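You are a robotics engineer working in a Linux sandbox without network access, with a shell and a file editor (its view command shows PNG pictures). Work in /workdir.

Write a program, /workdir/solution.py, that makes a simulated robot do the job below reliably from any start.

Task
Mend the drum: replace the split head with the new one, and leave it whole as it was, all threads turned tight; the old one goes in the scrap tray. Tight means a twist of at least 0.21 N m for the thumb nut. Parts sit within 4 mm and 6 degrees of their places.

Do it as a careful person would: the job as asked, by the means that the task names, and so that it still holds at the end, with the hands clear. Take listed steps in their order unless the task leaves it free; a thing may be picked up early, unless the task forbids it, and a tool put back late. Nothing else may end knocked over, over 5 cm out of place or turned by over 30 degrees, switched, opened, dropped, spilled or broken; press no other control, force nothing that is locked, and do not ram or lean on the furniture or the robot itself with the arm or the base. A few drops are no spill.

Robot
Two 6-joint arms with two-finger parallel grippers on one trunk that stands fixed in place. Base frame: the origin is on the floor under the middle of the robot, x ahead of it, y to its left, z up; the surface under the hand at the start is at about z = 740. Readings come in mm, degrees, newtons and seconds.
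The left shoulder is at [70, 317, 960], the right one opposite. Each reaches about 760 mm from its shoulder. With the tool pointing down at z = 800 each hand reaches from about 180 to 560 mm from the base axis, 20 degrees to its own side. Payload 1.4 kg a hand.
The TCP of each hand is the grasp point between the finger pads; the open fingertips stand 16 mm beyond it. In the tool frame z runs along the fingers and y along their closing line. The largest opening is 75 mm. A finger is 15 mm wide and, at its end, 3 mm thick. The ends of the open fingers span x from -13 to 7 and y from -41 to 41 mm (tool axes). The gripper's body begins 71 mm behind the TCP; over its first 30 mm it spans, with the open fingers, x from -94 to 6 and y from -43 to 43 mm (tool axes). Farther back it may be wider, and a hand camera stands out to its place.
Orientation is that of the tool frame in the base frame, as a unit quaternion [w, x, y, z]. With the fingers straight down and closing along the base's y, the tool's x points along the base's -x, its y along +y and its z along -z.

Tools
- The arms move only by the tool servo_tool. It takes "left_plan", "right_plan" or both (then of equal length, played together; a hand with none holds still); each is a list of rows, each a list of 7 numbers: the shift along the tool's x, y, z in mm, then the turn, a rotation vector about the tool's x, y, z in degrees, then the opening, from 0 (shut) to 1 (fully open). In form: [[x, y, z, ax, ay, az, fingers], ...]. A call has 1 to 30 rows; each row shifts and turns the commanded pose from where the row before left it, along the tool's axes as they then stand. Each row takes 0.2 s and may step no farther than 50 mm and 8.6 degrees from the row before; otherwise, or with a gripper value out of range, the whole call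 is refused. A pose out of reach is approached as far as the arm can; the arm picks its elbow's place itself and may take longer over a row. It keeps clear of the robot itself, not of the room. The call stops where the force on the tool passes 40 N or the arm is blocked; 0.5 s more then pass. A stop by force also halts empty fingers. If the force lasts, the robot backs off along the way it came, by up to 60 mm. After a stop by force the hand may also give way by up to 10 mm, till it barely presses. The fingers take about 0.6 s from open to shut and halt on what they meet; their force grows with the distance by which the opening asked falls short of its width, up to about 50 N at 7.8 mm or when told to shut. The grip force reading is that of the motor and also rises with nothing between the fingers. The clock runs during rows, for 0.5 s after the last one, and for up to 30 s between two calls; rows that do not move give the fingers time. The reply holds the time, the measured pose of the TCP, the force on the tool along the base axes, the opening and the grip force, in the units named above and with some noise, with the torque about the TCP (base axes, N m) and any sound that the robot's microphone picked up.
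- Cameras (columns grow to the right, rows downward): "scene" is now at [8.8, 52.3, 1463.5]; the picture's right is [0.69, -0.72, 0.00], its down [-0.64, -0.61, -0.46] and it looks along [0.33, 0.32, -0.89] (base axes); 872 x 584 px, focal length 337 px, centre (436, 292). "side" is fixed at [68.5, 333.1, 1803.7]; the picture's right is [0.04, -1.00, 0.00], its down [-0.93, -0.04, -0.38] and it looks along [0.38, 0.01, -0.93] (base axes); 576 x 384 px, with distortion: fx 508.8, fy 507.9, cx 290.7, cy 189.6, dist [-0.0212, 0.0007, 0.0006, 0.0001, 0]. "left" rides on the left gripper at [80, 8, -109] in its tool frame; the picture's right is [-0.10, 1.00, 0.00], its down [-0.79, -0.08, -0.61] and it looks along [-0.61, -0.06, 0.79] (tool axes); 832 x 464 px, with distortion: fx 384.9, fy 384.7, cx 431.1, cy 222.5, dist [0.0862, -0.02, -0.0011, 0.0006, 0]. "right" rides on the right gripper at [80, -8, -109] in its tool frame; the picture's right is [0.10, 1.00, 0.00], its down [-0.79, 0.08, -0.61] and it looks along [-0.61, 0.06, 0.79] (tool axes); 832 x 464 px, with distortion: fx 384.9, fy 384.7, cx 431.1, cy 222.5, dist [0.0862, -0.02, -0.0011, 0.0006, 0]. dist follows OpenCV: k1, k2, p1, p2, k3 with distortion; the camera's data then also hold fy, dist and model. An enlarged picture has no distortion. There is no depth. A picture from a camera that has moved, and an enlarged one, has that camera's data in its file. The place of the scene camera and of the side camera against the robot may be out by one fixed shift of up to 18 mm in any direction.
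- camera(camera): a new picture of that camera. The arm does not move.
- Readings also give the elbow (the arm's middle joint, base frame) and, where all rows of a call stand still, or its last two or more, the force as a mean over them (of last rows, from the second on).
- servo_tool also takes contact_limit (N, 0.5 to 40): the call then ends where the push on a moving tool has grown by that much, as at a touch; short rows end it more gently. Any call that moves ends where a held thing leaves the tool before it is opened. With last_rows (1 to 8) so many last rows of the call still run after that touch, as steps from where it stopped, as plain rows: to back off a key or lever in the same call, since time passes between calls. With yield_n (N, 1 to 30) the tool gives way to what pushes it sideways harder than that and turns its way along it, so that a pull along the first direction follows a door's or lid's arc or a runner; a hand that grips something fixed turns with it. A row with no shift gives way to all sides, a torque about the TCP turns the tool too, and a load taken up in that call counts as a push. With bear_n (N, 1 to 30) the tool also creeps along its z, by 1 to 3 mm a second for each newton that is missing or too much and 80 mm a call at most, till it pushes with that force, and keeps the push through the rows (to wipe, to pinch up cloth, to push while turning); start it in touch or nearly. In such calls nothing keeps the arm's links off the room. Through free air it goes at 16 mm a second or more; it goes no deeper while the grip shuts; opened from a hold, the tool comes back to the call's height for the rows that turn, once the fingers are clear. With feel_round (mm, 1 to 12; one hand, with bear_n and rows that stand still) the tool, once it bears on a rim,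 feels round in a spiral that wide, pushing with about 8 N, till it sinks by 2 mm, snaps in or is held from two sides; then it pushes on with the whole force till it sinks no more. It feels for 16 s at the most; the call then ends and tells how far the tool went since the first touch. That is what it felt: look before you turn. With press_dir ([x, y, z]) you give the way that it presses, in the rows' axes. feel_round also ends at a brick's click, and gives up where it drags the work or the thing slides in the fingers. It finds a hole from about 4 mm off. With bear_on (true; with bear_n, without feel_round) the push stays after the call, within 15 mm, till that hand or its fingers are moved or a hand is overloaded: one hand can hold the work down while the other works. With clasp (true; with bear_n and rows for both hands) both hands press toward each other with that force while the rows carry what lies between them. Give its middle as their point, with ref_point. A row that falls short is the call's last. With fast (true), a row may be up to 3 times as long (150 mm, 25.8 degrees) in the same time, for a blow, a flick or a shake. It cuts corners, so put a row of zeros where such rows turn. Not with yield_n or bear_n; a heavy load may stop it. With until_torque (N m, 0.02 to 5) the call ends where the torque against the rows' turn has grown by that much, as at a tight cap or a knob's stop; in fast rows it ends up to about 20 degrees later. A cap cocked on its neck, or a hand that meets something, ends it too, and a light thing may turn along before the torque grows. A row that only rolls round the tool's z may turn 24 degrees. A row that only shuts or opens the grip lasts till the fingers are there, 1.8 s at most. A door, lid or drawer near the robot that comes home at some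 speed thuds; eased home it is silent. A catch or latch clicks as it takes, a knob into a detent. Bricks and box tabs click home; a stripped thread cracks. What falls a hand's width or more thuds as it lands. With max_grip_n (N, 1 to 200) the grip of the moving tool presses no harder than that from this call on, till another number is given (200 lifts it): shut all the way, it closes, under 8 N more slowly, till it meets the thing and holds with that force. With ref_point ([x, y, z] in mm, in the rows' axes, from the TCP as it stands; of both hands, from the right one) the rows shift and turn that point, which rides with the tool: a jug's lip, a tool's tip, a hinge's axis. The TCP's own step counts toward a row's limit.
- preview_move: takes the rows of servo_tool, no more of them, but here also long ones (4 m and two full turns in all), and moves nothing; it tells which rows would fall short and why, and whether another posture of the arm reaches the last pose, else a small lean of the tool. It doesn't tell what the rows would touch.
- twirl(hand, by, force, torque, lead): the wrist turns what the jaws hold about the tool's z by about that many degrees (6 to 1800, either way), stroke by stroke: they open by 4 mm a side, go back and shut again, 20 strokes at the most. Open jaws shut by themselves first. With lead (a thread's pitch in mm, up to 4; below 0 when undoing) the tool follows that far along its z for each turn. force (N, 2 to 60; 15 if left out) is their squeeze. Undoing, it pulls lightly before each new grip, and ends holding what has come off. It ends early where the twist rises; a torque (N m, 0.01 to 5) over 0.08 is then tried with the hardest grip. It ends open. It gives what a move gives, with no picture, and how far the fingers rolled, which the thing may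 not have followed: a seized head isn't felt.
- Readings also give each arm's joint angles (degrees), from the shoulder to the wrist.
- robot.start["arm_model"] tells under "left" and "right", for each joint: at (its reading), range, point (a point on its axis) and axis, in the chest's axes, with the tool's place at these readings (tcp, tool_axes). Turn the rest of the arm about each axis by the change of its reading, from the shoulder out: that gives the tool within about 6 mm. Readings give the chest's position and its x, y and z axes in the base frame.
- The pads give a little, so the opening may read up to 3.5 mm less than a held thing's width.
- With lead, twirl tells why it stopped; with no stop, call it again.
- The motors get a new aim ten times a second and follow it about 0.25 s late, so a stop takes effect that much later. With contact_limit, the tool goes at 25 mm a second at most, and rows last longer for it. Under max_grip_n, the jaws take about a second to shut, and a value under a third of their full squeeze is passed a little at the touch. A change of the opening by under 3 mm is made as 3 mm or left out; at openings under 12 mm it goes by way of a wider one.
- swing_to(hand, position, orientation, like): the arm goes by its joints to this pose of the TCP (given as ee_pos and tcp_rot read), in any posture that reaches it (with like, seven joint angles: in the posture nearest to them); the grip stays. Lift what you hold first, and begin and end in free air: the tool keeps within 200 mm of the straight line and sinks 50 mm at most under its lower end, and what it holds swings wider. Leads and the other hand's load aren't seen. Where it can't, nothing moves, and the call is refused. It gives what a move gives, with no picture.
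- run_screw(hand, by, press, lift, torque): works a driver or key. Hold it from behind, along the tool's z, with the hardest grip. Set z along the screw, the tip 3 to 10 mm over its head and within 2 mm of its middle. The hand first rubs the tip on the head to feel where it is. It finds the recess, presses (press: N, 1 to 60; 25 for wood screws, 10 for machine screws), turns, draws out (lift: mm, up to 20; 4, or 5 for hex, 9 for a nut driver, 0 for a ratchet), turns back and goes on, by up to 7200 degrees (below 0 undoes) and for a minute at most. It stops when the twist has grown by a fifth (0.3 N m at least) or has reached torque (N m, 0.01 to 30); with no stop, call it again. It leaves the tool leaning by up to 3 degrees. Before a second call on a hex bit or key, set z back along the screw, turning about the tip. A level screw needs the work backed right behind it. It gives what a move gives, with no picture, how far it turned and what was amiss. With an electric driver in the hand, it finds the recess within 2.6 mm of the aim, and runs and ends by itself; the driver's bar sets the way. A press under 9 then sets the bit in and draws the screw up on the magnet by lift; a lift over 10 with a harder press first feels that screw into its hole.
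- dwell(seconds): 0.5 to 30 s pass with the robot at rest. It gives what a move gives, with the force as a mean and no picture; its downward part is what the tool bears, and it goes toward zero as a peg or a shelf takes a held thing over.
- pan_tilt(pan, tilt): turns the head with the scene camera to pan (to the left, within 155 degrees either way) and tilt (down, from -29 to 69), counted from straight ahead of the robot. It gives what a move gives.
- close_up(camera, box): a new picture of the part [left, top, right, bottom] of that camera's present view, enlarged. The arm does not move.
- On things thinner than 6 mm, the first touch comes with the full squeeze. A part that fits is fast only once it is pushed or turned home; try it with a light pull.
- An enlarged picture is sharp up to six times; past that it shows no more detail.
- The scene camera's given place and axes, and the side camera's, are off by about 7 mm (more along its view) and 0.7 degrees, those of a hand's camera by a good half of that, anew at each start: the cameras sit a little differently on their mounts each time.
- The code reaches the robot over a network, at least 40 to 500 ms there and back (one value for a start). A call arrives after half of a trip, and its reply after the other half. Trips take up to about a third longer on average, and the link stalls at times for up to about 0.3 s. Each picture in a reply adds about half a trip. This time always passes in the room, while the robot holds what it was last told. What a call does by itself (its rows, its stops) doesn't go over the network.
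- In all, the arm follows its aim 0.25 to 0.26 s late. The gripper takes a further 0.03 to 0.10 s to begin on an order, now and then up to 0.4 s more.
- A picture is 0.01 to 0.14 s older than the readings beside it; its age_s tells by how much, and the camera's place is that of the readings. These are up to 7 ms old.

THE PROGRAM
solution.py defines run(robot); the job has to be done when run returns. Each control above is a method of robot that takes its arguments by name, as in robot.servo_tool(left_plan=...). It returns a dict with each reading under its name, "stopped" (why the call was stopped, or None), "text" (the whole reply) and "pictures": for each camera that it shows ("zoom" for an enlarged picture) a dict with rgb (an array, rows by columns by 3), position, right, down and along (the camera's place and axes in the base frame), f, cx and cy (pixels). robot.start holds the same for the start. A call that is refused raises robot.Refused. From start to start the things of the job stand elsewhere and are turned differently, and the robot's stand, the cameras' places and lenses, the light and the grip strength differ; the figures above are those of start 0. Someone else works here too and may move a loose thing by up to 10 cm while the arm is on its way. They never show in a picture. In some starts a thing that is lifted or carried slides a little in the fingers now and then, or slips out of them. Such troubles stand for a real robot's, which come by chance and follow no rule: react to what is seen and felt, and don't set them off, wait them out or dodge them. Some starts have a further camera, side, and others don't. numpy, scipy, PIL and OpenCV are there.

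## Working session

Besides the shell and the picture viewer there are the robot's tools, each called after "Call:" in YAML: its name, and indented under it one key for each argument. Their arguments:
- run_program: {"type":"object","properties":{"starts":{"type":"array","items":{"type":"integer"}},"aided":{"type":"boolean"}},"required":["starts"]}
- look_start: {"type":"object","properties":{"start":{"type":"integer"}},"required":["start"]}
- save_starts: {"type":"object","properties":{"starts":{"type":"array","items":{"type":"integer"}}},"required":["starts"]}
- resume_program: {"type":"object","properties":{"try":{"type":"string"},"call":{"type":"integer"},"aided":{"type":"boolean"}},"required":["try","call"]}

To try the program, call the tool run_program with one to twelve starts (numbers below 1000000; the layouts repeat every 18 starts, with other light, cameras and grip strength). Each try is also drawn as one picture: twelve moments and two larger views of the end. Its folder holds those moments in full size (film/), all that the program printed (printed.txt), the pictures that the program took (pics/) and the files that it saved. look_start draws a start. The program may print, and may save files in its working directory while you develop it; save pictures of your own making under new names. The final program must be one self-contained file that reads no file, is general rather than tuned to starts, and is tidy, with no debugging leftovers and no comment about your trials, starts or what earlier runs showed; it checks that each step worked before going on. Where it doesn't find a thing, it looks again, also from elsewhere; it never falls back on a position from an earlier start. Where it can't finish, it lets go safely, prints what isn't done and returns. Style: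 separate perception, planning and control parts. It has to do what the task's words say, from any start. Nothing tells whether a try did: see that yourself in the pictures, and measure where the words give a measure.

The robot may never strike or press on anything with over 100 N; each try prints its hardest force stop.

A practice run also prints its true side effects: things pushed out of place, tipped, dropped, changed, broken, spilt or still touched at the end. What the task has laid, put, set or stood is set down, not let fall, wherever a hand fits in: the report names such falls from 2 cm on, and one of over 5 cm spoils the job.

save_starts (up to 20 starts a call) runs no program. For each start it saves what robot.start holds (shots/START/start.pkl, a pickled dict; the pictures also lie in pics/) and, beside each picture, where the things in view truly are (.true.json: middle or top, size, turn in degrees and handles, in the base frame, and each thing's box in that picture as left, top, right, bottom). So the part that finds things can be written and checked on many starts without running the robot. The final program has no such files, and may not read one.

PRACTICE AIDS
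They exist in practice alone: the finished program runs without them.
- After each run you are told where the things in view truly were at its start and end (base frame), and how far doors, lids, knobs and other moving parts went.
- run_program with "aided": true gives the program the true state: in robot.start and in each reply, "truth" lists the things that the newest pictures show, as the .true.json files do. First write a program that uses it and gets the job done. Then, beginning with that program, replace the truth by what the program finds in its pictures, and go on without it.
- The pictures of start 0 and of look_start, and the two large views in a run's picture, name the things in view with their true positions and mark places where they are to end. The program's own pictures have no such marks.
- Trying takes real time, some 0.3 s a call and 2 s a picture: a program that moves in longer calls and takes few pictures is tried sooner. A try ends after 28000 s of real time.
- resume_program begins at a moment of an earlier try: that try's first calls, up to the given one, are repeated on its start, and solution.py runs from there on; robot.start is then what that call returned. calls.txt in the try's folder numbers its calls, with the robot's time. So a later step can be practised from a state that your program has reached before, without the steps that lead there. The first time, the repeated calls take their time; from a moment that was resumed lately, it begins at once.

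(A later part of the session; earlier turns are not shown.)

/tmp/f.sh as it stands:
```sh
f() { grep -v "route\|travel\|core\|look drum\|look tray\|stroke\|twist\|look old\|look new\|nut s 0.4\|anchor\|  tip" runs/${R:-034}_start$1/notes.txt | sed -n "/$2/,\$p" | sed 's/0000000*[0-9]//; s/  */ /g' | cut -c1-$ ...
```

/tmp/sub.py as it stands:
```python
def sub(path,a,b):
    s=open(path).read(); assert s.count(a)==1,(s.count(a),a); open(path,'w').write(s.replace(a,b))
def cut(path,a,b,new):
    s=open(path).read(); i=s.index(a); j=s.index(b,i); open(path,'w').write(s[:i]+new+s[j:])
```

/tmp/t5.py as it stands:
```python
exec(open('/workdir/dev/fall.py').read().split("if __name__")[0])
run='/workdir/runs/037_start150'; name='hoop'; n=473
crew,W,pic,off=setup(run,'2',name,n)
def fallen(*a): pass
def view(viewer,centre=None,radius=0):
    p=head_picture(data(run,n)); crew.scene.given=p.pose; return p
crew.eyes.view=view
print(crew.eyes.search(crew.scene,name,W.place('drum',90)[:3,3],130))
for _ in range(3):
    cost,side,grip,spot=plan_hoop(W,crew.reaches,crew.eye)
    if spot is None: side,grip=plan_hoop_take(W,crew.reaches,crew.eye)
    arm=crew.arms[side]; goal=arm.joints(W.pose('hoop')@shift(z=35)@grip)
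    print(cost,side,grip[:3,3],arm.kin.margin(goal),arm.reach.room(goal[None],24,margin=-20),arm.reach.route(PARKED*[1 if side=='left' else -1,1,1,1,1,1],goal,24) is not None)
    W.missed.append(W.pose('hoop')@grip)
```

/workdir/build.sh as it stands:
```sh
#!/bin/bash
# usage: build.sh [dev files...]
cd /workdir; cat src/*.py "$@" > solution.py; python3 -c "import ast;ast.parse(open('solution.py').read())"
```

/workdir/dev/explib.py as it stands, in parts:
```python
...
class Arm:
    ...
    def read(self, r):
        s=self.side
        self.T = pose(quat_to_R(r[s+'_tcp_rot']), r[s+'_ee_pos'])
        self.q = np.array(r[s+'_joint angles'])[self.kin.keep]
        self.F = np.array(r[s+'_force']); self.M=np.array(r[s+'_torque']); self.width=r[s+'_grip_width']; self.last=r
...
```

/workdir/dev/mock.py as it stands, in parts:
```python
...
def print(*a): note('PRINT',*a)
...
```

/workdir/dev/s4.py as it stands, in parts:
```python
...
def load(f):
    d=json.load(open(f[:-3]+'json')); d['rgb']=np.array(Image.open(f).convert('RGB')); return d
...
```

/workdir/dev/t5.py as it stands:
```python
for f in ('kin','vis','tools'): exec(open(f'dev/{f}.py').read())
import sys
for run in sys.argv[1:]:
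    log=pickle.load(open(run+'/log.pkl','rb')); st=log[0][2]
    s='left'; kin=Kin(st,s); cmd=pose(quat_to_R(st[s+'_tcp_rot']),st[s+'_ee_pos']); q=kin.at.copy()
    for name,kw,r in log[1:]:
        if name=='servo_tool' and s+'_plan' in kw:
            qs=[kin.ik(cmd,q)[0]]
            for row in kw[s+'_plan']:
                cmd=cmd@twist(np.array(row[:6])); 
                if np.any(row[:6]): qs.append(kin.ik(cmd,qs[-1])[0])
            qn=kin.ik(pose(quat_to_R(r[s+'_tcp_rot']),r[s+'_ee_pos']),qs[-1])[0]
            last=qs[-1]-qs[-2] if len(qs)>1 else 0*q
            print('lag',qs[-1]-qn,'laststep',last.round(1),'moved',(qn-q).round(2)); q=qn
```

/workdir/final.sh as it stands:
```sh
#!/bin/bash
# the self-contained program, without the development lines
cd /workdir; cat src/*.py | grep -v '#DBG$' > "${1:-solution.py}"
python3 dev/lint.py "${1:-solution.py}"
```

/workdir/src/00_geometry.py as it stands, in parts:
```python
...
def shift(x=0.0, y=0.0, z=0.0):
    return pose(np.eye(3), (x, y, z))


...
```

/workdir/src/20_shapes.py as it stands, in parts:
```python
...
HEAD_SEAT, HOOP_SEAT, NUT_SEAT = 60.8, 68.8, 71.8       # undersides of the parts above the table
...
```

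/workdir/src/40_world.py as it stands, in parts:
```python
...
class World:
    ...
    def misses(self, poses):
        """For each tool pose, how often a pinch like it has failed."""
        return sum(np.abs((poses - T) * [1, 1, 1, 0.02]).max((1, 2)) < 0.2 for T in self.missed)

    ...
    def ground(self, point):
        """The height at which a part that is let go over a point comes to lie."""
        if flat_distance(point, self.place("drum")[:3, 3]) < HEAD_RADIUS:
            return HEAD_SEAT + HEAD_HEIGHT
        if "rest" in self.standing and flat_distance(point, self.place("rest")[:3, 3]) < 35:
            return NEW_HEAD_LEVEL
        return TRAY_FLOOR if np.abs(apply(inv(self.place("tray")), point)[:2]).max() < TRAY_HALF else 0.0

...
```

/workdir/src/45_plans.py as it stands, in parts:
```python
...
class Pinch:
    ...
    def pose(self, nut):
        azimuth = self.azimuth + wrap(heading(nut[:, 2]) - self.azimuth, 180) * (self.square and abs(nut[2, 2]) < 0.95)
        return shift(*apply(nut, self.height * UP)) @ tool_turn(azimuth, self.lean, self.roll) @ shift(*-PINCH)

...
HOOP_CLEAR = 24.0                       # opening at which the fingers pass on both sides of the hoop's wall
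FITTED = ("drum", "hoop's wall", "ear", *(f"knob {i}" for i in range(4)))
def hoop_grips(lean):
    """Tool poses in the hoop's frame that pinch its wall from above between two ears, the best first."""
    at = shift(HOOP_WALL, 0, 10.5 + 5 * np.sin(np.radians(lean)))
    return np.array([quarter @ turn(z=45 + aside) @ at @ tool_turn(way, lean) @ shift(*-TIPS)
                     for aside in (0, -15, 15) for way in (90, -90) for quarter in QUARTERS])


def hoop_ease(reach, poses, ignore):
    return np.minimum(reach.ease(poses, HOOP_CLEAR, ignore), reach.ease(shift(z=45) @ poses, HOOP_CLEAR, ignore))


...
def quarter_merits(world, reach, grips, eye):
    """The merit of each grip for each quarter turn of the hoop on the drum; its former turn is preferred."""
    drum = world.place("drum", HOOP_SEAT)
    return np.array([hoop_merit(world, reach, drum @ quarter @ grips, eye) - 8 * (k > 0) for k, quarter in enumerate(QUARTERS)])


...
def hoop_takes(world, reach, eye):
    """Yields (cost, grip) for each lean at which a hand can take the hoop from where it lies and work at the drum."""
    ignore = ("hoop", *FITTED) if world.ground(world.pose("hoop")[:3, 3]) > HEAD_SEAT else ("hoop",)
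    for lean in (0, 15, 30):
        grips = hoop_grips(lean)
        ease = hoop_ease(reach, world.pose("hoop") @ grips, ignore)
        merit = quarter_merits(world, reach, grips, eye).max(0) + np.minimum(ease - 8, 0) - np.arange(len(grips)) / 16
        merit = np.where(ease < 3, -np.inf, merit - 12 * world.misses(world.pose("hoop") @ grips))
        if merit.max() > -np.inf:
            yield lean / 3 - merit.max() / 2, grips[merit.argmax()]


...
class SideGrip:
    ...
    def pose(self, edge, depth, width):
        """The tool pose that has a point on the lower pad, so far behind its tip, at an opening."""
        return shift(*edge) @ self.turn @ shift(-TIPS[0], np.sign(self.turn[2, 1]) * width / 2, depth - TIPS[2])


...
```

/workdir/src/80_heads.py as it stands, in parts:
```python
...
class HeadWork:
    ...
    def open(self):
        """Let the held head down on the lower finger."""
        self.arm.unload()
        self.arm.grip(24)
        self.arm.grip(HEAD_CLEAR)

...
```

```bash
cd /workdir && python3 - <<'E'
exec(open('/tmp/sub.py').read())
P='src/45_plans.py'
cut(P,'    ignore = ("hoop", *FITTED) if world.ground','        if merit.max() > -np.inf','''    hoop = world.pose("hoop")
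    ignore = ("hoop", *FITTED) if world.ground(hoop[:3, 3]) > HEAD_SEAT else ("hoop",)
    for lean in (0, 15, 30):
        grips = hoop_grips(lean)
        ease = np.minimum(hoop_ease(reach, hoop @ grips, ignore), reach.ease(hoop @ shift(z=35) @ grips, HOOP_CLEAR, ignore))
        merit = quarter_merits(world, reach, grips, eye).max(0) + np.minimum(ease - 8, 0) - np.arange(len(grips)) / 16
        merit = np.where(ease < 3, -np.inf, merit - 12 * world.misses(hoop @ grips))
''')
E
python3 /tmp/t5.py; . /tmp/f.sh; export R=037; f 149 "CHECKPOINT 5" 400 170 | grep "HOVER\|DOWN\|MISHAP\|sight\|fitted" | head -14; f 145 "CHECKPOINT 2" 600 150 | grep "DROP\|fallen\|HEAD\|MISHAP" | tail -8; grep "look second nut" runs/037_start145/notes.txt | sed 's/  */ /g' | cut -c1-130 | tail -4;  f 146 "CHECKPOINT 4" 600 150 | grep "DROP\|fallen\|HEAD\|MISHAP\|enter" | head -16
```

```text
True
15.06916415036486 right [-75.3  34.7  27.1] 9.212043403202898 [21.2] True
21.069164150364863 right [-75.3  34.7  27.1] 9.212043403202898 [21.2] True
27.069164150364863 right [-75.3  34.7  27.1] 9.212043403202898 [21.2] True
MISHAP # 606 check_load < take < fit_hoop | dropped on purpose
 sight hoop # 637 sup 0.53 n 474 moved [-0.2 0.3 0.2 0. 0.2 0.6] rel [ 3.1 2.8 103.1] yaw -88.0 tilt 2.4 true [354, -63, 855] -126 2 true [351, -65, 783] -128 0
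 sight hoop # 639 sup 0.46 n 481 moved [-0.4 -0.5 0.1 -0.2 0. 0. ] rel [ 2.4 3.5 88.2] yaw -89.8 tilt 1.1 true [353, -62, 840] -128 1 true [351, -65, 783] -128 0
HOVER 0 [-3.18 3.25 86.33 -3.56 2.84 88.73 -3.14 2.44 90.1 -2.77 2.84 87.7 ] miss [-2.78 3.39] 0.2
 sight hoop # 642 sup 0.46 n 474 moved [ 0.2 0.6 0. 0.3 -0.1 -0. ] rel [-0.6 1.7 86.6] yaw -90.1 tilt 1.3 true [350, -64, 839] -128 1 true [351, -65, 783] -128 0
HOVER 1 [-1.8 -0.52 84.77 -1.58 -0.35 87.84 -1.76 -0.16 88.46 -1.99 -0.33 85.39] miss [-1.98 -0.9 ] -0.1
 sight hoop # 645 sup 0.48 n 477 moved [-0.3 -0.4 -0.4 -0.1 0.1 -0.1] rel [-0.4 -0.1 87.3] yaw -90.1 tilt 1.1 true [350, -66, 840] -128 1 true [351, -65, 783] -128 0
HOVER 2 [ 0.07 -0.61 85.42 0.33 -0.37 87.84 0.1 -0.13 89.17 -0.17 -0.37 86.74] miss [0.43 0.01] 0.0
MISHAP # 647 _send < play < wind < put_on < fit_hoop | stopped in row 17 (left hand): the force on the tool passed its limit at 40 N (the readings are from after the stop
 sight hoop # 655 sup 0.54 n 485 moved [ 0.3 -2.7 -0.2 0. 0.4 0.1] rel [ -2. 2. 102.1] yaw -90.0 tilt 2.2 true [349, -64, 854] -128 2 true [351, -65, 783] -128 0
 sight hoop # 657 sup 0.47 n 486 moved [ 0.5 -0.4 -0.2 0. -0. -0. ] rel [ 0.8 2.3 88.1] yaw -89.9 tilt 0.9 true [351, -63, 840] -128 1 true [351, -65, 783] -128 0
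HOVER 0 [-2.2 1.18 86.69 -2.32 1.04 88.88 -2.18 0.9 89.57 -2.06 1.04 87.38] miss [-2.64 1.47] 0.0
 sight hoop # 660 sup 0.46 n 474 moved [-1.2 2.3 0.6 0.1 -0.1 0.2] rel [ 1.6 2.9 88.6] yaw -89.8 tilt 1.2 true [352, -63, 841] -128 1 true [351, -65, 783] -128 0
HOVER 1 [-2.69 2.28 86.95 -2.94 1.98 89.91 -2.66 1.7 90.33 -2.41 2. 87.37] miss [-1.52 -0.25] -0.1
HEAD new head right 90 42 22 72 10 t 463.6
 fallen new head # 678 sup 0.32 n 279 sur 0 est [663.9 89.2 775.1] tilt 16 toward -32 true [661, 91, 772] -130 17
 fallen new head # 681 sup 0.36 n 168 sur 4 est [673. 86.3 766.5] tilt 15 toward -28 true [661, 91, 772] -130 17
 fallen new head # 683 sup 0.40 n 178 sur 0 est [673.8 89.5 767.5] tilt 15 toward -32 true [661, 91, 772] -130 17
DROP hoop [-1.53 6.49 -6.68]
MISHAP # 722 check_load < take < fit_hoop | dropped on purpose
 fallen hoop # 742 sup 0.60 n 604 sur 0 est [642.1 324.9 752.3] tilt 0 toward -45 true [638, 327, 752] 113 0
 fallen hoop # 743 sup 0.59 n 604 sur 0 est [642.3 325. 752.1] tilt 0 toward -74 true [638, 327, 752] 113 0
 look second nut s 0.4 # 563 sup 0.76 n 100 sur 0 d [-0.1 0. 0. 0. ] est [471.5 148. ] 38.5 true [468, 150, 758] -106 0
 look second nut s 0.4 # 629 sup 0.74 n 100 sur 0 d [-0. 0. 0.1 0. ] est [471.7 148. ] 38.5 true [468, 150, 758] -106 0
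 look second nut s 0.4 # 665 sup 0.75 n 100 sur 0 d [0. 0. 0.1 0. ] est [471.4 148. ] 38.5 true [468, 150, 758] -106 0
 look second nut s 0.4 # 736 sup 0.74 n 100 sur 0 d [-0.1 -0. 0.1 0. ] est [471.4 147.9] 38.5 true [468, 150, 758] -106 0
HEAD new head left -90 -39 14 -63 10 t 1203.8
 enter miss [ 0.37 0.62 -0.57] [-0.3 3.7 -2.1]
DROP new head [ 1.3 -11.51 1.46]
MISHAP # 688 check_load < lift < take_up < take < fit_new_head | dropped on purpose
 fallen new head # 709 sup 0.64 n 339 sur 5 est [430.3 350.5 773.7] tilt 18 toward -56 true [437, 350, 773] -21 17
 fallen new head # 710 sup 0.56 n 337 sur 0 est [430.9 351. 773.1] tilt 17 toward -55 true [437, 350, 773] -21 17
HEAD new head left -90 -18 22 -39 22 t 1401.5
 fallen new head # 713 sup 0.39 n 278 sur 0 est [429.9 350.4 772.7] tilt 18 toward -54 true [437, 350, 773] -21 17
 fallen new head # 716 sup 0.39 n 166 sur 5 est [436.8 359.4 765.7] tilt 20 toward -58 true [437, 350, 773] -21 17
 fallen new head # 718 sup 0.45 n 174 sur 0 est [438.3 358.5 768.5] tilt 18 toward -58 true [437, 350, 773] -21 17
 enter miss [ 0.24 -1.44 0.08] [-1.8 -0.1 1.7]
DROP hoop [ 0.83 -1.82 -5.68]
MISHAP # 755 check_load < take < fit_hoop | dropped on purpose
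 fallen hoop # 773 sup 0.62 n 642 sur 0 est [352.7 203.4 750.4] tilt 0 toward -150 true [359, 203, 752] -127 0
 fallen hoop # 774 sup 0.65 n 641 sur 0 est [352.2 203.1 751.6] tilt 0 toward 49 true [359, 203, 752] -127 0
```

```bash
cd /workdir && cat dev/track.py | head -30; python3 - <<'E'
import pickle,numpy as np
L=pickle.load(open('/workdir/runs/037_start145/log.pkl','rb'))
last=None
for i,(n,kw,r) in enumerate(L):
    t=r.get('truth')
    if not t or i<440: continue
    t=t['things'] if isinstance(t,dict) else t
    for x in t:
        if x['name']=='thumb nut' and x['centre'][0]>500:
            c=np.array(x['centre'])
            if last is None or np.linalg.norm(c-last)>2: print(i,n,c,x['tilt'])
            last=c
E
grep "HEAD\|DROP\|MISHAP" runs/037_start145/notes.txt | cut -c1-80 | tail -8
```

```text
# list changes in the true state of things over the calls of a run
import pickle,sys,numpy as np
L=pickle.load(open(sys.argv[1]+'/log.pkl','rb')); want=sys.argv[2]; lo=int(sys.argv[3]) if len(sys.argv)>3 else 0; hi=int(sys.argv[4]) if len(sys.argv)>4 else 9999
known=[]
for i,(n,kw,r) in enumerate(L):
    t=r.get('truth'); t=t['things'] if isinstance(t,dict) else t
    if not r.get('pictures'): continue
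    for x in t or []:
        if want in x['name'] and 'centre' in x:
            c=np.array(x['centre'])
            if not any(np.linalg.norm(c-k)<4 and abs(x['tilt']-tl)<5 for k,tl in known):
                known.append((c,x['tilt']))
                if lo<=i<=hi: print(i,n,x['name'],c,x['yaw'],x['tilt'])
440 servo_tool [629. -20. 758.] 0
684 servo_tool [630. -18. 759.] 7
685 servo_tool [668. -66. 754.] 90
HEAD new head left -90 -36 14 -60 18 t 1069.7
DROP new head [ 5.9  -2.18  5.03]
MISHAP # 614 check_load < lift < take_up < take < fit_new_head | dropped on purp
HEAD new head left -90 -33 18 -96 14 t 1111.5
MISHAP # 650 check_load < check_load < lift < take_up < take < fit_new_head | th
HEAD new head right 90 42 22 72 10 t 463.6
DROP hoop [-1.53  6.49 -6.68]
MISHAP # 722 check_load < take < fit_hoop | dropped on purpose
```

```bash
cd /workdir && cat dev/x_proof.py; sed -n 1,231p src/70_nuts.py
```

```text
def proof(job):
    """development only: the twist at which each nut comes loose, after the job"""
    crew=job.crew; out=[]
    for i in job.nut_order(range(4)):
        w=NutWork(crew,i); w.approach(w.strokes.middle,w.strokes.lo)
        back=[w.inch(5),w.inch(3)]; w.arm.relax(); fw=[w.inch(-5),w.inch(-3)]; w.arm.relax(); w.swing(w.azimuth)
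        note('PROOF',i,np.round(back,2),np.round(fw,2))
    job.withdraw()
def main(robot):
    job=Job(robot); job.do()
    if not job.steps: proof(job)


# ======================================================================================
# The job: thumb nuts
# ======================================================================================

KNOB_FIRM, KNOB_HARD = 24.0, 18.0       # openings asked of fingers that hold a knob, and that tighten it


class NutWork:
    """Turns the thumb nut of one rod in strokes about its own axis."""

    HOVER = 13.0        # rise of the hand at which the fingers pass over the knob
    LOWEST = 2.5        # a nut nearer to its seat than this is taken higher up, so that the fingers pass over the hoop
    RELEASE = 6.0       # turns over its seat at which a nut leaves the thread
    SLACK = 0.38        # turns over its seat at which a nut just clears the hoop

    # Twists in N m as the wrist reads them, which adds about 0.05 of its own friction.
    BEARING, LEAST, SNUG, FULL = 0.17, 0.26, 0.34, 0.45

    def __init__(self, crew, i):
        self.world, self.eyes, self.i, self.name = crew.world, crew.eyes, i, NUTS[i]
        self.arm = crew.take_arm(needed(plan_strokes(self.world, crew.reaches, i), f"the {self.name} is out of reach").side)
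        self.strokes = needed(plan_strokes(self.world, [self.arm.reach], i), f"the {self.name} is out of reach")
        self.azimuth = self.entry = self.strokes.middle     # of the hand now, and as it last went down round the knob
        self.leads, self.least_astray = {}, np.inf
        note('NUT', i, self.strokes.side, self.strokes.lean, round(self.strokes.lo), round(self.strokes.hi), 't', self.arm.reply['t'])  #DBG

    @property
    def undone(self):
        """Turns by which the nut stands over its seat."""
        return self.world.fitted[self.name][2, 3] - NUT_SEAT

    def grip_pose(self, azimuth, rise=0.0):
        return nut_grip(self.world.rod(self.i, NUT_SEAT + max(self.undone, self.LOWEST) + rise), azimuth, self.strokes.lean)

    def arc(self, azimuth, step, offset=np.zeros(3), rise=0.0, drift=np.zeros(3)):
        """Read joint values that carry the hand round the nut, and by a drift, and then rest."""
        shares = np.r_[gentle_shares(int(abs(azimuth - self.azimuth) / step) + 2), 1]
        poses = [shift(*(s * drift)) @ self.grip_pose(self.azimuth + s * (azimuth - self.azimuth), rise) for s in shares]
        return list(self.arm.joints(np.array(poses) @ shift(*offset)))

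    def approach(self, first, last):
        """Come over the nut and look at it from both ends of a stroke that will run from first to last."""
        self.arm.travel(self.arm.joints(self.grip_pose(last, self.HOVER + 10)), NUT_CLEAR)
        self.azimuth = last
        self.eyes.confirm(self.arm, "drum")
        self.swing((first + last) / 2)
        self.regrip(first)

    def let_go(self):
        """Open and raise the fingers over the knob; one that has caught on the hoop is turned back out."""
        arm, hover = self.arm, self.grip_pose(self.azimuth, self.HOVER)
        for more in (0, 7):
            arm.glide(shift(z=more) @ hover, opening=NUT_CLEAR, fast=True)
            if arm.miss(hover)[2] < 9:
                return
            note('   let go miss', arm.miss(hover), arm.width, arm.force)  #DBG
        arm.play(self.arc(self.entry, 6, rise=self.HOVER), KNOB_FIRM + 8)
        raise Mishap(f"the fingers did not come free of the {self.name}")

    def swing(self, azimuth):
        """Let go, go round over the knob, and look."""
        self.let_go()
        self.arm.play(self.arc(azimuth, 24, rise=self.HOVER), fast=True)
        self.azimuth = azimuth
        if not self.eyes.look(self.arm, "drum"):
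            raise Mishap("the drum is not seen under the hand")

    def regrip(self, azimuth):
        """Bring the open fingers round the knob where the next stroke begins."""
        self.swing(azimuth)
        self.entry = azimuth
        self.leads[azimuth] = self.arm.settle(self.grip_pose(azimuth), 7, self.leads.get(azimuth, np.zeros(3)))

    def homing(self, degrees):
        """A drift of the hand that draws a drum which has crept back toward its place, as long as that helps."""
        share = self.world.share_astray()
        self.least_astray = min(self.least_astray, share)
        if share > max(self.least_astray + 0.06, 0.4):
            return np.zeros(3)
        astray = self.world.rod(self.i, drum="home") - self.world.rod(self.i)
        distance = np.linalg.norm(astray) + 1e-9
        return astray / distance * np.clip(0.5 * (distance - 5), 0, 9) * min(abs(degrees) / 90, 1)

    def stroke(self, azimuth, step=None, press=0.0, opening=KNOB_FIRM, **options):
        """Close on the knob and turn it to an azimuth; returns whether a torque that was asked for ended that."""
        arm, start, asked = self.arm, self.arm.tool, azimuth - self.azimuth
        step = step or 24 - 0.4 * abs(self.strokes.lean)
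        offset = np.clip(arm.miss(self.grip_pose(self.azimuth)), (-3, 0, -3), (3, 0, 1.5))
        path = self.arc(azimuth, step, offset, drift=self.homing(asked) + (asked / 360 - press) * UP)
        try:
            twisted = arm.play(path, opening, fast=step > 8.5, **options)
        finally:
            turned = asked / 2 + wrap(heading(arm.tool[:, 1]) - heading(start[:, 1]) - asked / 2)
            self.azimuth += turned
            self.world.fitted[self.name] = rod_pose(self.i, NUT_SEAT + max(self.undone + turned / 360, 0))
            self.world.touch()
        note('   stroke %.1f -> %.2f' % (turned, self.undone), twisted or '', 'homing', self.homing(asked)[:2], 'end miss', arm.miss(self.grip_pose(self.azimuth) @ shift(*offset)), 'w', arm.width, 'Mz', arm.torque[2], 'F', arm.force)  #DBG
        if arm.width < KNOB_FIRM + 2:
            raise Mishap(f"the {self.name} is not between the fingers")
        return twisted

    def drum_yaw(self):
        """How far the drum stands turned from its place; it is looked at again if it has been touched."""
        if self.world.touched and not any(self.eyes.look(viewer, "drum") for viewer in (self.eyes.scene, self.arm)):
            raise Mishap("the drum is not seen")
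        return heading(self.world.astray()[:, 0])

    # --- off

    def loosen(self):
        """Undo the first bit slowly, and see that the drum does not turn along."""
        before = self.drum_yaw()
        self.stroke(self.azimuth + 25, step=4)
        along = self.drum_yaw() - before
        if along > 10:
            self.stroke(self.azimuth - along, step=4)
            raise Mishap(f"the drum turns along with the {self.name}")

    def run_up(self, undone):
        """Spin the nut up until it stands so many turns over its seat."""
        strokes = self.strokes
        while self.undone < undone - 0.07:
            if self.azimuth > strokes.hi - 20:
                self.regrip(strokes.lo)
            self.stroke(min(strokes.hi, self.azimuth + 360 * (undone - self.undone)))

    def take_off(self):
        strokes = self.strokes
        self.approach(strokes.lo, strokes.hi)
        if self.undone < 0.1:
            self.loosen()
        self.run_up(self.RELEASE - 0.1)
        half = min(strokes.span, 120) / 2
        for _ in range(8):
            self.regrip(strokes.middle - half)
            self.stroke(strokes.middle + half, step=10, press=-2.5, until_torque=self.LEAST)
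            if self.lift_off():
                return
        raise Mishap(f"the {self.name} does not come off")

    def lift_off(self):
        """Draw the gripped nut off its rod; returns False if it still holds."""
        arm, world, start, counted = self.arm, self.world, self.arm.tool, self.world.fitted[self.name]
        arm.relax()
        arm.glide(shift(z=13) @ start, step=3)
        note('   lift', arm.tool[:3, 3] - start[:3, 3], arm.force, tr(self))  #DBG
        if arm.tool[2, 3] - start[2, 3] > 6:
            arm.hold(self.name, inv(start) @ world.place("drum") @ rod_pose(self.i, NUT_SEAT + THREAD))
            world.remove(self.name)
            arm.glide(shift(z=30) @ start, step=8, free=True)
            self.eyes.check_load(arm)
            if self.eyes.look(arm, "drum"):
                return True
            arm.unload()
            world.fitted[self.name] = counted
        arm.glide(start, step=3)
        return False

    # --- on

    def run_down(self):
        """Spin the nut down until it just clears the hoop, which then cannot tip when another nut is drawn up."""
        strokes = self.strokes
        self.approach(strokes.hi, strokes.lo)
        while self.undone > self.SLACK + 0.06:
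            if self.azimuth < strokes.lo + 20:
                self.regrip(strokes.hi)
            goal = max(strokes.lo, self.azimuth - 360 * (self.undone - self.SLACK))
            twisted = self.stroke(goal, press=2.5 * (self.undone > THREAD - 1), until_torque=self.LEAST)
            if twisted and min(self.inch(-7), self.inch(-7)) > self.LEAST:
                self.world.fitted[self.name] = SEATS[self.name]
        self.swing(self.azimuth)

    def inch(self, degrees):
        """Turn the nut by a short step with the hardest grip; returns the twist that the step met."""
        if self.azimuth + degrees < self.strokes.lo:
            self.regrip(self.strokes.hi)
        self.stroke(self.azimuth + degrees, step=4, press=0.5, opening=KNOB_HARD)
        note('   twist', degrees, self.arm.torque[2], tr(self))  #DBG
        return -np.sign(degrees) * self.arm.torque[2]

    def draw_up(self, goal, steps=1):
        """Turn the nut on until the twist has kept to a goal for so many steps, the drum turns along or the fingers slip;
        returns the twist that was reached."""
        before, twists = self.drum_yaw(), [self.inch(-7)]
        while sum(twists[-steps:]) < steps * goal and sum(twist > self.LEAST for twist in twists[-8:]) < 8:
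            if twists[-1] > self.BEARING and self.drum_yaw() < before - 2:
                break
            if len(twists) > 20 * THREAD:
                raise Mishap(f"the {self.name} does not meet its seat")
            twists.append(self.inch(-7 if twists[-1] > 0.7 * self.BEARING else -20))
        self.arm.relax()
        note('DRAWN', self.i, goal, steps, np.round(twists, 2).tolist(), 'drum %.1f' % (heading(self.world.astray()[:, 0]) - before))  #DBG
        self.world.fitted[self.name] = SEATS[self.name]
        return max(twists[-4:])

    def snug(self):
        """Draw the nut up lightly."""
        self.approach(self.strokes.hi, self.strokes.lo)
        self.draw_up(self.SNUG)
        self.swing(self.azimuth)

    def prove(self):
        """Draw the nut up, once a short turn back has shown that it bears on the hoop.
        One that has only jammed on its thread is undone by a turn first."""
        strokes = self.strokes
        self.approach(strokes.hi, strokes.lo)
        for attempt in range(6):
            self.draw_up(self.SNUG)
            if self.inch(8) > self.BEARING:
                self.draw_up(self.SNUG, 3)
                self.swing(self.azimuth)
                return
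            self.run_up(1.0)
            self.regrip(strokes.hi - strokes.span * (attempt + 1) / 10)
        raise Mishap(f"the {self.name} does not bear on the hoop")

    def tighten(self):
        """Draw the nut up fully, with another grip where one gives out too soon."""
        strokes = self.strokes
        self.approach(strokes.hi, strokes.lo)
        for attempt in range(6):
            if self.draw_up(self.FULL, 3) > (self.SNUG if attempt < 3 else self.LEAST):
                self.swing(self.azimuth)
                return
            self.regrip(strokes.hi - strokes.span * (attempt + 1) / 10)
        raise Mishap(f"the {self.name} does not get tight")
```

```bash
cd /workdir && export OMP_NUM_THREADS=1; timeout 200 python3 dev/mock.py 5 2>&1 | tail -3; bash final.sh /tmp/final.py; bash build.sh dev/lib4.py dev/x_proof.py
```

```text
5 t 1732 cpu 29 rrlllhrrlllrrllrrllrrl 
undefined []
unused defs []
unused names []
unused attrs []
  unused in hides {'eye'}
  unused in edges {'eye'}
  unused in edges {'eye'}
  unused in edges {'eye'}
  unused in hides {'eye'}
3310 lines; 48 over 120; 2 over 130; longest 131
```

Call:
run_program:
  starts: [240,241,242,243,244,245,246,247,248,249,250,251]

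```text
start 240: the program ran to its end; ended at 2189 s after 1277 calls; force stops 0; side effects: none; picture: runs/038_start240/film.png
truly, at the start (base frame, mm): new head middle [684.0, 114.0, 779.0], turned -110.0 degrees; drum hoop middle [417.0, -64.0, 821.0], turned -135.0 degrees; thumb nut middle [417.0, -163.0, 831.0], turned -135.0 degrees; thumb nut middle [516.0, -64.0, 831.0], turned -135.0 degrees; thumb nut middle [417.0, 35.0, 831.0], turned -135.0 degrees; thumb nut middle [318.0, -64.0, 831.0], turned -135.0 degrees; split head middle [417.0, -64.0, 809.0], turned -135.0 degrees; scrap tray top [245.0, -366.0, 744.0], turned -126.0 degrees; scrap tray middle [245.0, -366.0, 755.0], turned -126.0 degrees; small drum shell middle [417.0, -64.0, 783.0], turned -135.0 degrees; leaflet middle [682.0, -374.0, 873.0], turned -136.0 degrees
truly, at the end (base frame, mm): new head middle [424.0, -69.0, 809.0], turned -157.0 degrees; drum hoop middle [423.0, -69.0, 821.0], turned 130.0 degrees; thumb nut middle [414.0, -168.0, 830.0], turned -180.0 degrees; thumb nut middle [522.0, -79.0, 830.0], turned 77.0 degrees; thumb nut middle [433.0, 29.0, 830.0], turned 167.0 degrees; thumb nut middle [325.0, -60.0, 830.0], turned -53.0 degrees; split head middle [256.0, -344.0, 752.0], turned -146.0 degrees; scrap tray top [245.0, -366.0, 744.0], turned -126.0 degrees; scrap tray middle [245.0, -366.0, 755.0], turned -126.0 degrees
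The drum is mended.

start 241: the program ran to its end; ended at 774 s after 362 calls; force stops 0; side effects: none; picture: runs/038_start241/film.png
truly, at the start (base frame, mm): new head middle [754.0, 116.0, 779.0], turned -96.0 degrees; drum hoop middle [417.0, 7.0, 821.0], turned -135.0 degrees; thumb nut middle [417.0, -92.0, 831.0], turned -135.0 degrees; thumb nut middle [516.0, 7.0, 831.0], turned -135.0 degrees; thumb nut middle [417.0, 106.0, 831.0], turned -135.0 degrees; thumb nut middle [318.0, 7.0, 831.0], turned -135.0 degrees; split head middle [417.0, 7.0, 809.0], turned -135.0 degrees; scrap tray top [287.0, -236.0, 744.0], turned -141.0 degrees; scrap tray middle [287.0, -236.0, 755.0], turned -141.0 degrees; small drum shell middle [417.0, 7.0, 783.0], turned -135.0 degrees; leaflet middle [659.0, -284.0, 873.0], turned -136.0 degrees
truly, at the end (base frame, mm): new head middle [754.0, 116.0, 779.0], turned -96.0 degrees; drum hoop middle [416.0, 6.0, 821.0], turned -134.0 degrees; thumb nut middle [419.0, -93.0, 831.0], turned -134.0 degrees; thumb nut middle [569.0, 43.0, 758.0], turned -161.0 degrees; thumb nut middle [384.0, 161.0, 758.0], turned -28.0 degrees; thumb nut middle [400.0, 16.0, 836.0], turned -147.0 degrees; split head middle [416.0, 6.0, 809.0], turned -134.0 degrees; scrap tray top [287.0, -236.0, 744.0], turned -141.0 degrees; scrap tray middle [287.0, -236.0, 755.0], turned -141.0 degrees
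Stopped because there is no place for the third nut. Not done: take the thumb nuts off, take the hoop off, put the split head in the scrap tray, lay the new head on the shell, put the hoop back, put the thumb nuts back, tighten the thumb nuts, leave the drum in its place, see that all is in its place.

start 242: the program ran to its end; ended at 2620 s after 1294 calls; force stops 0; side effects: none; picture: runs/038_start242/film.png
truly, at the start (base frame, mm): new head middle [646.0, 100.0, 779.0], turned -155.0 degrees; drum hoop middle [417.0, 7.0, 821.0], turned -135.0 degrees; thumb nut middle [417.0, -92.0, 831.0], turned -135.0 degrees; thumb nut middle [516.0, 7.0, 831.0], turned -135.0 degrees; thumb nut middle [417.0, 106.0, 831.0], turned -135.0 degrees; thumb nut middle [318.0, 7.0, 831.0], turned -135.0 degrees; split head middle [417.0, 7.0, 809.0], turned -135.0 degrees; scrap tray top [273.0, -305.0, 744.0], turned -126.0 degrees; small drum shell middle [417.0, 7.0, 783.0], turned -135.0 degrees; scrap tray middle [273.0, -305.0, 755.0], turned -126.0 degrees
truly, at the end (base frame, mm): new head middle [406.0, 22.0, 809.0], turned 172.0 degrees; drum hoop middle [405.0, 22.0, 821.0], turned -136.0 degrees; thumb nut middle [405.0, -77.0, 830.0], turned -138.0 degrees; thumb nut middle [506.0, 20.0, 830.0], turned 109.0 degrees; thumb nut middle [409.0, 121.0, 830.0], turned 68.0 degrees; thumb nut middle [308.0, 24.0, 830.0], turned 82.0 degrees; split head middle [271.0, -336.0, 752.0], turned -163.0 degrees; scrap tray top [273.0, -304.0, 744.0], turned -126.0 degrees; scrap tray middle [273.0, -304.0, 755.0], turned -126.0 degrees
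The drum is mended.

start 243: the program ran to its end; ended at 2662 s after 1274 calls; force stops 0; side effects: wd split head was dropped, not set down; picture: runs/038_start243/film.png
truly, at the start (base frame, mm): new head middle [655.0, 129.0, 779.0], turned -139.0 degrees; drum hoop middle [417.0, 7.0, 821.0], turned -135.0 degrees; thumb nut middle [417.0, -92.0, 831.0], turned -135.0 degrees; thumb nut middle [516.0, 7.0, 831.0], turned -135.0 degrees; thumb nut middle [417.0, 106.0, 831.0], turned -135.0 degrees; thumb nut middle [318.0, 7.0, 831.0], turned -135.0 degrees; split head middle [417.0, 7.0, 809.0], turned -135.0 degrees; scrap tray top [264.0, -261.0, 744.0], turned -105.0 degrees; scrap tray middle [264.0, -261.0, 755.0], turned -105.0 degrees; small drum shell middle [417.0, 7.0, 783.0], turned -135.0 degrees; leaflet middle [674.0, -283.0, 873.0], turned -131.0 degrees
truly, at the end (base frame, mm): new head middle [425.0, 12.0, 809.0], turned 176.0 degrees; drum hoop middle [425.0, 12.0, 821.0], turned -137.0 degrees; thumb nut middle [419.0, -87.0, 830.0], turned -169.0 degrees; thumb nut middle [523.0, 6.0, 830.0], turned 160.0 degrees; thumb nut middle [430.0, 110.0, 830.0], turned 160.0 degrees; thumb nut middle [326.0, 17.0, 830.0], turned 149.0 degrees; split head middle [254.0, -284.0, 752.0], turned 111.0 degrees; scrap tray top [264.0, -261.0, 744.0], turned -105.0 degrees; scrap tray middle [264.0, -261.0, 755.0], turned -105.0 degrees
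Stopped because the split head does not lie flat in the scrap tray. Not done: see that all is in its place.

start 244: the program ran to its end; ended at 2865 s after 1422 calls; force stops 0; side effects: none; picture: runs/038_start244/film.png
truly, at the start (base frame, mm): new head middle [698.0, 212.0, 779.0], turned -156.0 degrees; drum hoop middle [417.0, 7.0, 821.0], turned -135.0 degrees; thumb nut middle [417.0, -92.0, 831.0], turned -135.0 degrees; thumb nut middle [516.0, 7.0, 831.0], turned -135.0 degrees; thumb nut middle [417.0, 106.0, 831.0], turned -135.0 degrees; thumb nut middle [318.0, 7.0, 831.0], turned -135.0 degrees; split head middle [417.0, 7.0, 809.0], turned -135.0 degrees; scrap tray top [242.0, -243.0, 744.0], turned -150.0 degrees; scrap tray middle [242.0, -243.0, 755.0], turned -150.0 degrees; small drum shell middle [417.0, 7.0, 783.0], turned -135.0 degrees
truly, at the end (base frame, mm): new head middle [419.0, -1.0, 809.0], turned 180.0 degrees; drum hoop middle [421.0, -1.0, 821.0], turned -137.0 degrees; thumb nut middle [415.0, -101.0, 830.0], turned 172.0 degrees; thumb nut middle [518.0, -6.0, 830.0], turned 154.0 degrees; thumb nut middle [423.0, 97.0, 830.0], turned 129.0 degrees; thumb nut middle [320.0, 1.0, 830.0], turned 162.0 degrees; split head middle [237.0, -274.0, 752.0], turned -168.0 degrees; scrap tray top [242.0, -243.0, 744.0], turned -150.0 degrees; scrap tray middle [242.0, -243.0, 755.0], turned -150.0 degrees
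The drum is mended.

start 245: the program ran to its end; ended at 2618 s after 1303 calls; force stops 0; side effects: none; picture: runs/038_start245/film.png
truly, at the start (base frame, mm): new head middle [694.0, 165.0, 779.0], turned -107.0 degrees; drum hoop middle [417.0, 7.0, 821.0], turned -135.0 degrees; thumb nut middle [417.0, -92.0, 831.0], turned -135.0 degrees; thumb nut middle [516.0, 7.0, 831.0], turned -135.0 degrees; thumb nut middle [417.0, 106.0, 831.0], turned -135.0 degrees; thumb nut middle [318.0, 7.0, 831.0], turned -135.0 degrees; split head middle [417.0, 7.0, 809.0], turned -135.0 degrees; scrap tray top [313.0, -302.0, 744.0], turned -128.0 degrees; small drum shell middle [417.0, 7.0, 783.0], turned -135.0 degrees; scrap tray middle [313.0, -302.0, 755.0], turned -128.0 degrees
truly, at the end (base frame, mm): new head middle [420.0, 12.0, 809.0], turned -167.0 degrees; drum hoop middle [422.0, 12.0, 821.0], turned -143.0 degrees; thumb nut middle [408.0, -86.0, 830.0], turned 152.0 degrees; thumb nut middle [519.0, -1.0, 830.0], turned 146.0 degrees; thumb nut middle [434.0, 111.0, 830.0], turned 16.0 degrees; thumb nut middle [323.0, 26.0, 830.0], turned 93.0 degrees; split head middle [312.0, -334.0, 752.0], turned -160.0 degrees; scrap tray top [313.0, -302.0, 744.0], turned -128.0 degrees; scrap tray middle [313.0, -302.0, 755.0], turned -128.0 degrees
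The drum is mended.

start 246: the program ran to its end; ended at 2391 s after 1376 calls; force stops 0; side effects: none; picture: runs/038_start246/film.png
truly, at the start (base frame, mm): new head middle [703.0, 87.0, 779.0], turned -151.0 degrees; drum hoop middle [417.0, 7.0, 821.0], turned -135.0 degrees; thumb nut middle [417.0, -92.0, 831.0], turned -135.0 degrees; thumb nut middle [516.0, 7.0, 831.0], turned -135.0 degrees; thumb nut middle [417.0, 106.0, 831.0], turned -135.0 degrees; thumb nut middle [318.0, 7.0, 831.0], turned -135.0 degrees; split head middle [417.0, 7.0, 809.0], turned -135.0 degrees; scrap tray top [247.0, -248.0, 744.0], turned -139.0 degrees; scrap tray middle [247.0, -248.0, 755.0], turned -139.0 degrees; small drum shell middle [417.0, 7.0, 783.0], turned -135.0 degrees; leaflet middle [592.0, -331.0, 873.0], turned -134.0 degrees
truly, at the end (base frame, mm): new head middle [428.0, 11.0, 809.0], turned 177.0 degrees; drum hoop middle [429.0, 11.0, 821.0], turned -139.0 degrees; thumb nut middle [420.0, -88.0, 830.0], turned -166.0 degrees; thumb nut middle [527.0, 2.0, 830.0], turned 54.0 degrees; thumb nut middle [436.0, 109.0, 830.0], turned 38.0 degrees; thumb nut middle [330.0, 19.0, 830.0], turned 106.0 degrees; split head middle [238.0, -258.0, 752.0], turned -169.0 degrees; scrap tray top [247.0, -248.0, 744.0], turned -139.0 degrees; scrap tray middle [247.0, -248.0, 755.0], turned -139.0 degrees
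The drum is mended.

start 247: the program ran to its end; ended at 2605 s after 1394 calls; force stops 0; side effects: none; picture: runs/038_start247/film.png
truly, at the start (base frame, mm): new head middle [722.0, 194.0, 779.0], turned -140.0 degrees; drum hoop middle [417.0, 7.0, 821.0], turned -135.0 degrees; thumb nut middle [417.0, -92.0, 831.0], turned -135.0 degrees; thumb nut middle [516.0, 7.0, 831.0], turned -135.0 degrees; thumb nut middle [417.0, 106.0, 831.0], turned -135.0 degrees; thumb nut middle [318.0, 7.0, 831.0], turned -135.0 degrees; split head middle [417.0, 7.0, 809.0], turned -135.0 degrees; scrap tray top [225.0, -284.0, 744.0], turned -132.0 degrees; small drum shell middle [417.0, 7.0, 783.0], turned -135.0 degrees; scrap tray middle [225.0, -284.0, 755.0], turned -132.0 degrees; leaflet middle [708.0, -251.0, 873.0], turned -131.0 degrees
truly, at the end (base frame, mm): new head middle [423.0, 12.0, 809.0], turned 163.0 degrees; drum hoop middle [422.0, 13.0, 821.0], turned -143.0 degrees; thumb nut middle [410.0, -85.0, 830.0], turned -81.0 degrees; thumb nut middle [522.0, -1.0, 830.0], turned 127.0 degrees; thumb nut middle [437.0, 111.0, 830.0], turned -27.0 degrees; thumb nut middle [326.0, 26.0, 830.0], turned 141.0 degrees; split head middle [232.0, -309.0, 752.0], turned -147.0 degrees; scrap tray top [225.0, -284.0, 744.0], turned -132.0 degrees; scrap tray middle [225.0, -284.0, 755.0], turned -132.0 degrees
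The drum is mended.

start 248: the program ran to its end; ended at 2501 s after 1360 calls; force stops 0; side effects: none; picture: runs/038_start248/film.png
truly, at the start (base frame, mm): new head middle [648.0, 164.0, 779.0], turned -116.0 degrees; drum hoop middle [417.0, 7.0, 821.0], turned -135.0 degrees; thumb nut middle [417.0, -92.0, 831.0], turned -135.0 degrees; thumb nut middle [516.0, 7.0, 831.0], turned -135.0 degrees; thumb nut middle [417.0, 106.0, 831.0], turned -135.0 degrees; thumb nut middle [318.0, 7.0, 831.0], turned -135.0 degrees; split head middle [417.0, 7.0, 809.0], turned -135.0 degrees; scrap tray top [327.0, -246.0, 744.0], turned -127.0 degrees; scrap tray middle [327.0, -246.0, 755.0], turned -127.0 degrees; small drum shell middle [417.0, 7.0, 783.0], turned -135.0 degrees; leaflet middle [609.0, -318.0, 873.0], turned -136.0 degrees
truly, at the end (base frame, mm): new head middle [422.0, -1.0, 809.0], turned -161.0 degrees; drum hoop middle [424.0, -2.0, 821.0], turned -142.0 degrees; thumb nut middle [409.0, -98.0, 830.0], turned -175.0 degrees; thumb nut middle [520.0, -12.0, 830.0], turned 110.0 degrees; thumb nut middle [435.0, 98.0, 830.0], turned 2.0 degrees; thumb nut middle [324.0, 13.0, 830.0], turned -112.0 degrees; split head middle [326.0, -274.0, 752.0], turned -161.0 degrees; scrap tray top [327.0, -246.0, 744.0], turned -127.0 degrees
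The drum is mended.

start 249: the program ran to its end; ended at 2311 s after 1291 calls; force stops 0; side effects: none; picture: runs/038_start249/film.png
truly, at the start (base frame, mm): new head middle [669.0, 97.0, 779.0], turned -127.0 degrees; drum hoop middle [417.0, 7.0, 821.0], turned -135.0 degrees; thumb nut middle [417.0, -92.0, 831.0], turned -135.0 degrees; thumb nut middle [516.0, 7.0, 831.0], turned -135.0 degrees; thumb nut middle [417.0, 106.0, 831.0], turned -135.0 degrees; thumb nut middle [318.0, 7.0, 831.0], turned -135.0 degrees; split head middle [417.0, 7.0, 809.0], turned -135.0 degrees; scrap tray top [249.0, -262.0, 744.0], turned -125.0 degrees; small drum shell middle [417.0, 7.0, 783.0], turned -135.0 degrees; scrap tray middle [249.0, -262.0, 755.0], turned -125.0 degrees
truly, at the end (base frame, mm): new head middle [429.0, 5.0, 809.0], turned -168.0 degrees; drum hoop middle [430.0, 5.0, 821.0], turned -143.0 degrees; thumb nut middle [415.0, -92.0, 830.0], turned 167.0 degrees; thumb nut middle [527.0, -8.0, 830.0], turned 50.0 degrees; thumb nut middle [442.0, 104.0, 830.0], turned -71.0 degrees; thumb nut middle [331.0, 20.0, 830.0], turned 151.0 degrees; split head middle [234.0, -283.0, 752.0], turned 174.0 degrees; scrap tray top [249.0, -262.0, 744.0], turned -125.0 degrees; scrap tray middle [249.0, -262.0, 755.0], turned -125.0 degrees
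The drum is mended.

start 250: the program ran to its end; ended at 2487 s after 1322 calls; force stops 0; side effects: none; picture: runs/038_start250/film.png
truly, at the start (base frame, mm): new head middle [711.0, 149.0, 779.0], turned -158.0 degrees; drum hoop middle [417.0, 7.0, 821.0], turned -135.0 degrees; thumb nut middle [417.0, -92.0, 831.0], turned -135.0 degrees; thumb nut middle [516.0, 7.0, 831.0], turned -135.0 degrees; thumb nut middle [417.0, 106.0, 831.0], turned -135.0 degrees; thumb nut middle [318.0, 7.0, 831.0], turned -135.0 degrees; split head middle [417.0, 7.0, 809.0], turned -135.0 degrees; scrap tray top [313.0, -261.0, 744.0], turned -133.0 degrees; scrap tray middle [313.0, -261.0, 755.0], turned -133.0 degrees; small drum shell middle [417.0, 7.0, 783.0], turned -135.0 degrees; leaflet middle [668.0, -307.0, 873.0], turned -133.0 degrees
truly, at the end (base frame, mm): new head middle [414.0, 9.0, 809.0], turned 154.0 degrees; drum hoop middle [415.0, 8.0, 821.0], turned -141.0 degrees; thumb nut middle [402.0, -89.0, 830.0], turned 87.0 degrees; thumb nut middle [512.0, -1.0, 830.0], turned 143.0 degrees; thumb nut middle [425.0, 108.0, 830.0], turned 56.0 degrees; thumb nut middle [315.0, 21.0, 830.0], turned 149.0 degrees; split head middle [317.0, -230.0, 752.0], turned -117.0 degrees; scrap tray top [313.0, -261.0, 744.0], turned -133.0 degrees; scrap tray middle [313.0, -261.0, 755.0], turned -133.0 degrees
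The drum is mended.

start 251: the program ran to its end; ended at 2210 s after 1272 calls; force stops 0; side effects: none; picture: runs/038_start251/film.png
truly, at the start (base frame, mm): new head middle [685.0, 50.0, 779.0], turned -103.0 degrees; drum hoop middle [382.0, -99.0, 821.0], turned -135.0 degrees; thumb nut middle [382.0, -198.0, 831.0], turned -135.0 degrees; thumb nut middle [481.0, -99.0, 831.0], turned -135.0 degrees; thumb nut middle [382.0, 0.0, 831.0], turned -135.0 degrees; thumb nut middle [283.0, -99.0, 831.0], turned -135.0 degrees; split head middle [382.0, -99.0, 809.0], turned -135.0 degrees; scrap tray top [230.0, -413.0, 744.0], turned -140.0 degrees; scrap tray middle [230.0, -413.0, 755.0], turned -140.0 degrees; small drum shell middle [382.0, -99.0, 783.0], turned -135.0 degrees; leaflet middle [689.0, -321.0, 873.0], turned -136.0 degrees
truly, at the end (base frame, mm): new head middle [365.0, -104.0, 809.0], turned -137.0 degrees; drum hoop middle [364.0, -104.0, 821.0], turned -131.0 degrees; thumb nut middle [371.0, -204.0, 830.0], turned -111.0 degrees; thumb nut middle [464.0, -99.0, 830.0], turned 132.0 degrees; thumb nut middle [359.0, -6.0, 830.0], turned 70.0 degrees; thumb nut middle [266.0, -111.0, 830.0], turned 143.0 degrees; split head middle [240.0, -405.0, 752.0], turned 179.0 degrees; scrap tray top [230.0, -413.0, 744.0], turned -140.0 degrees; scrap tray middle [230.0, -413.0, 755.0], turned -140.0 degrees
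The drum is mended.
```

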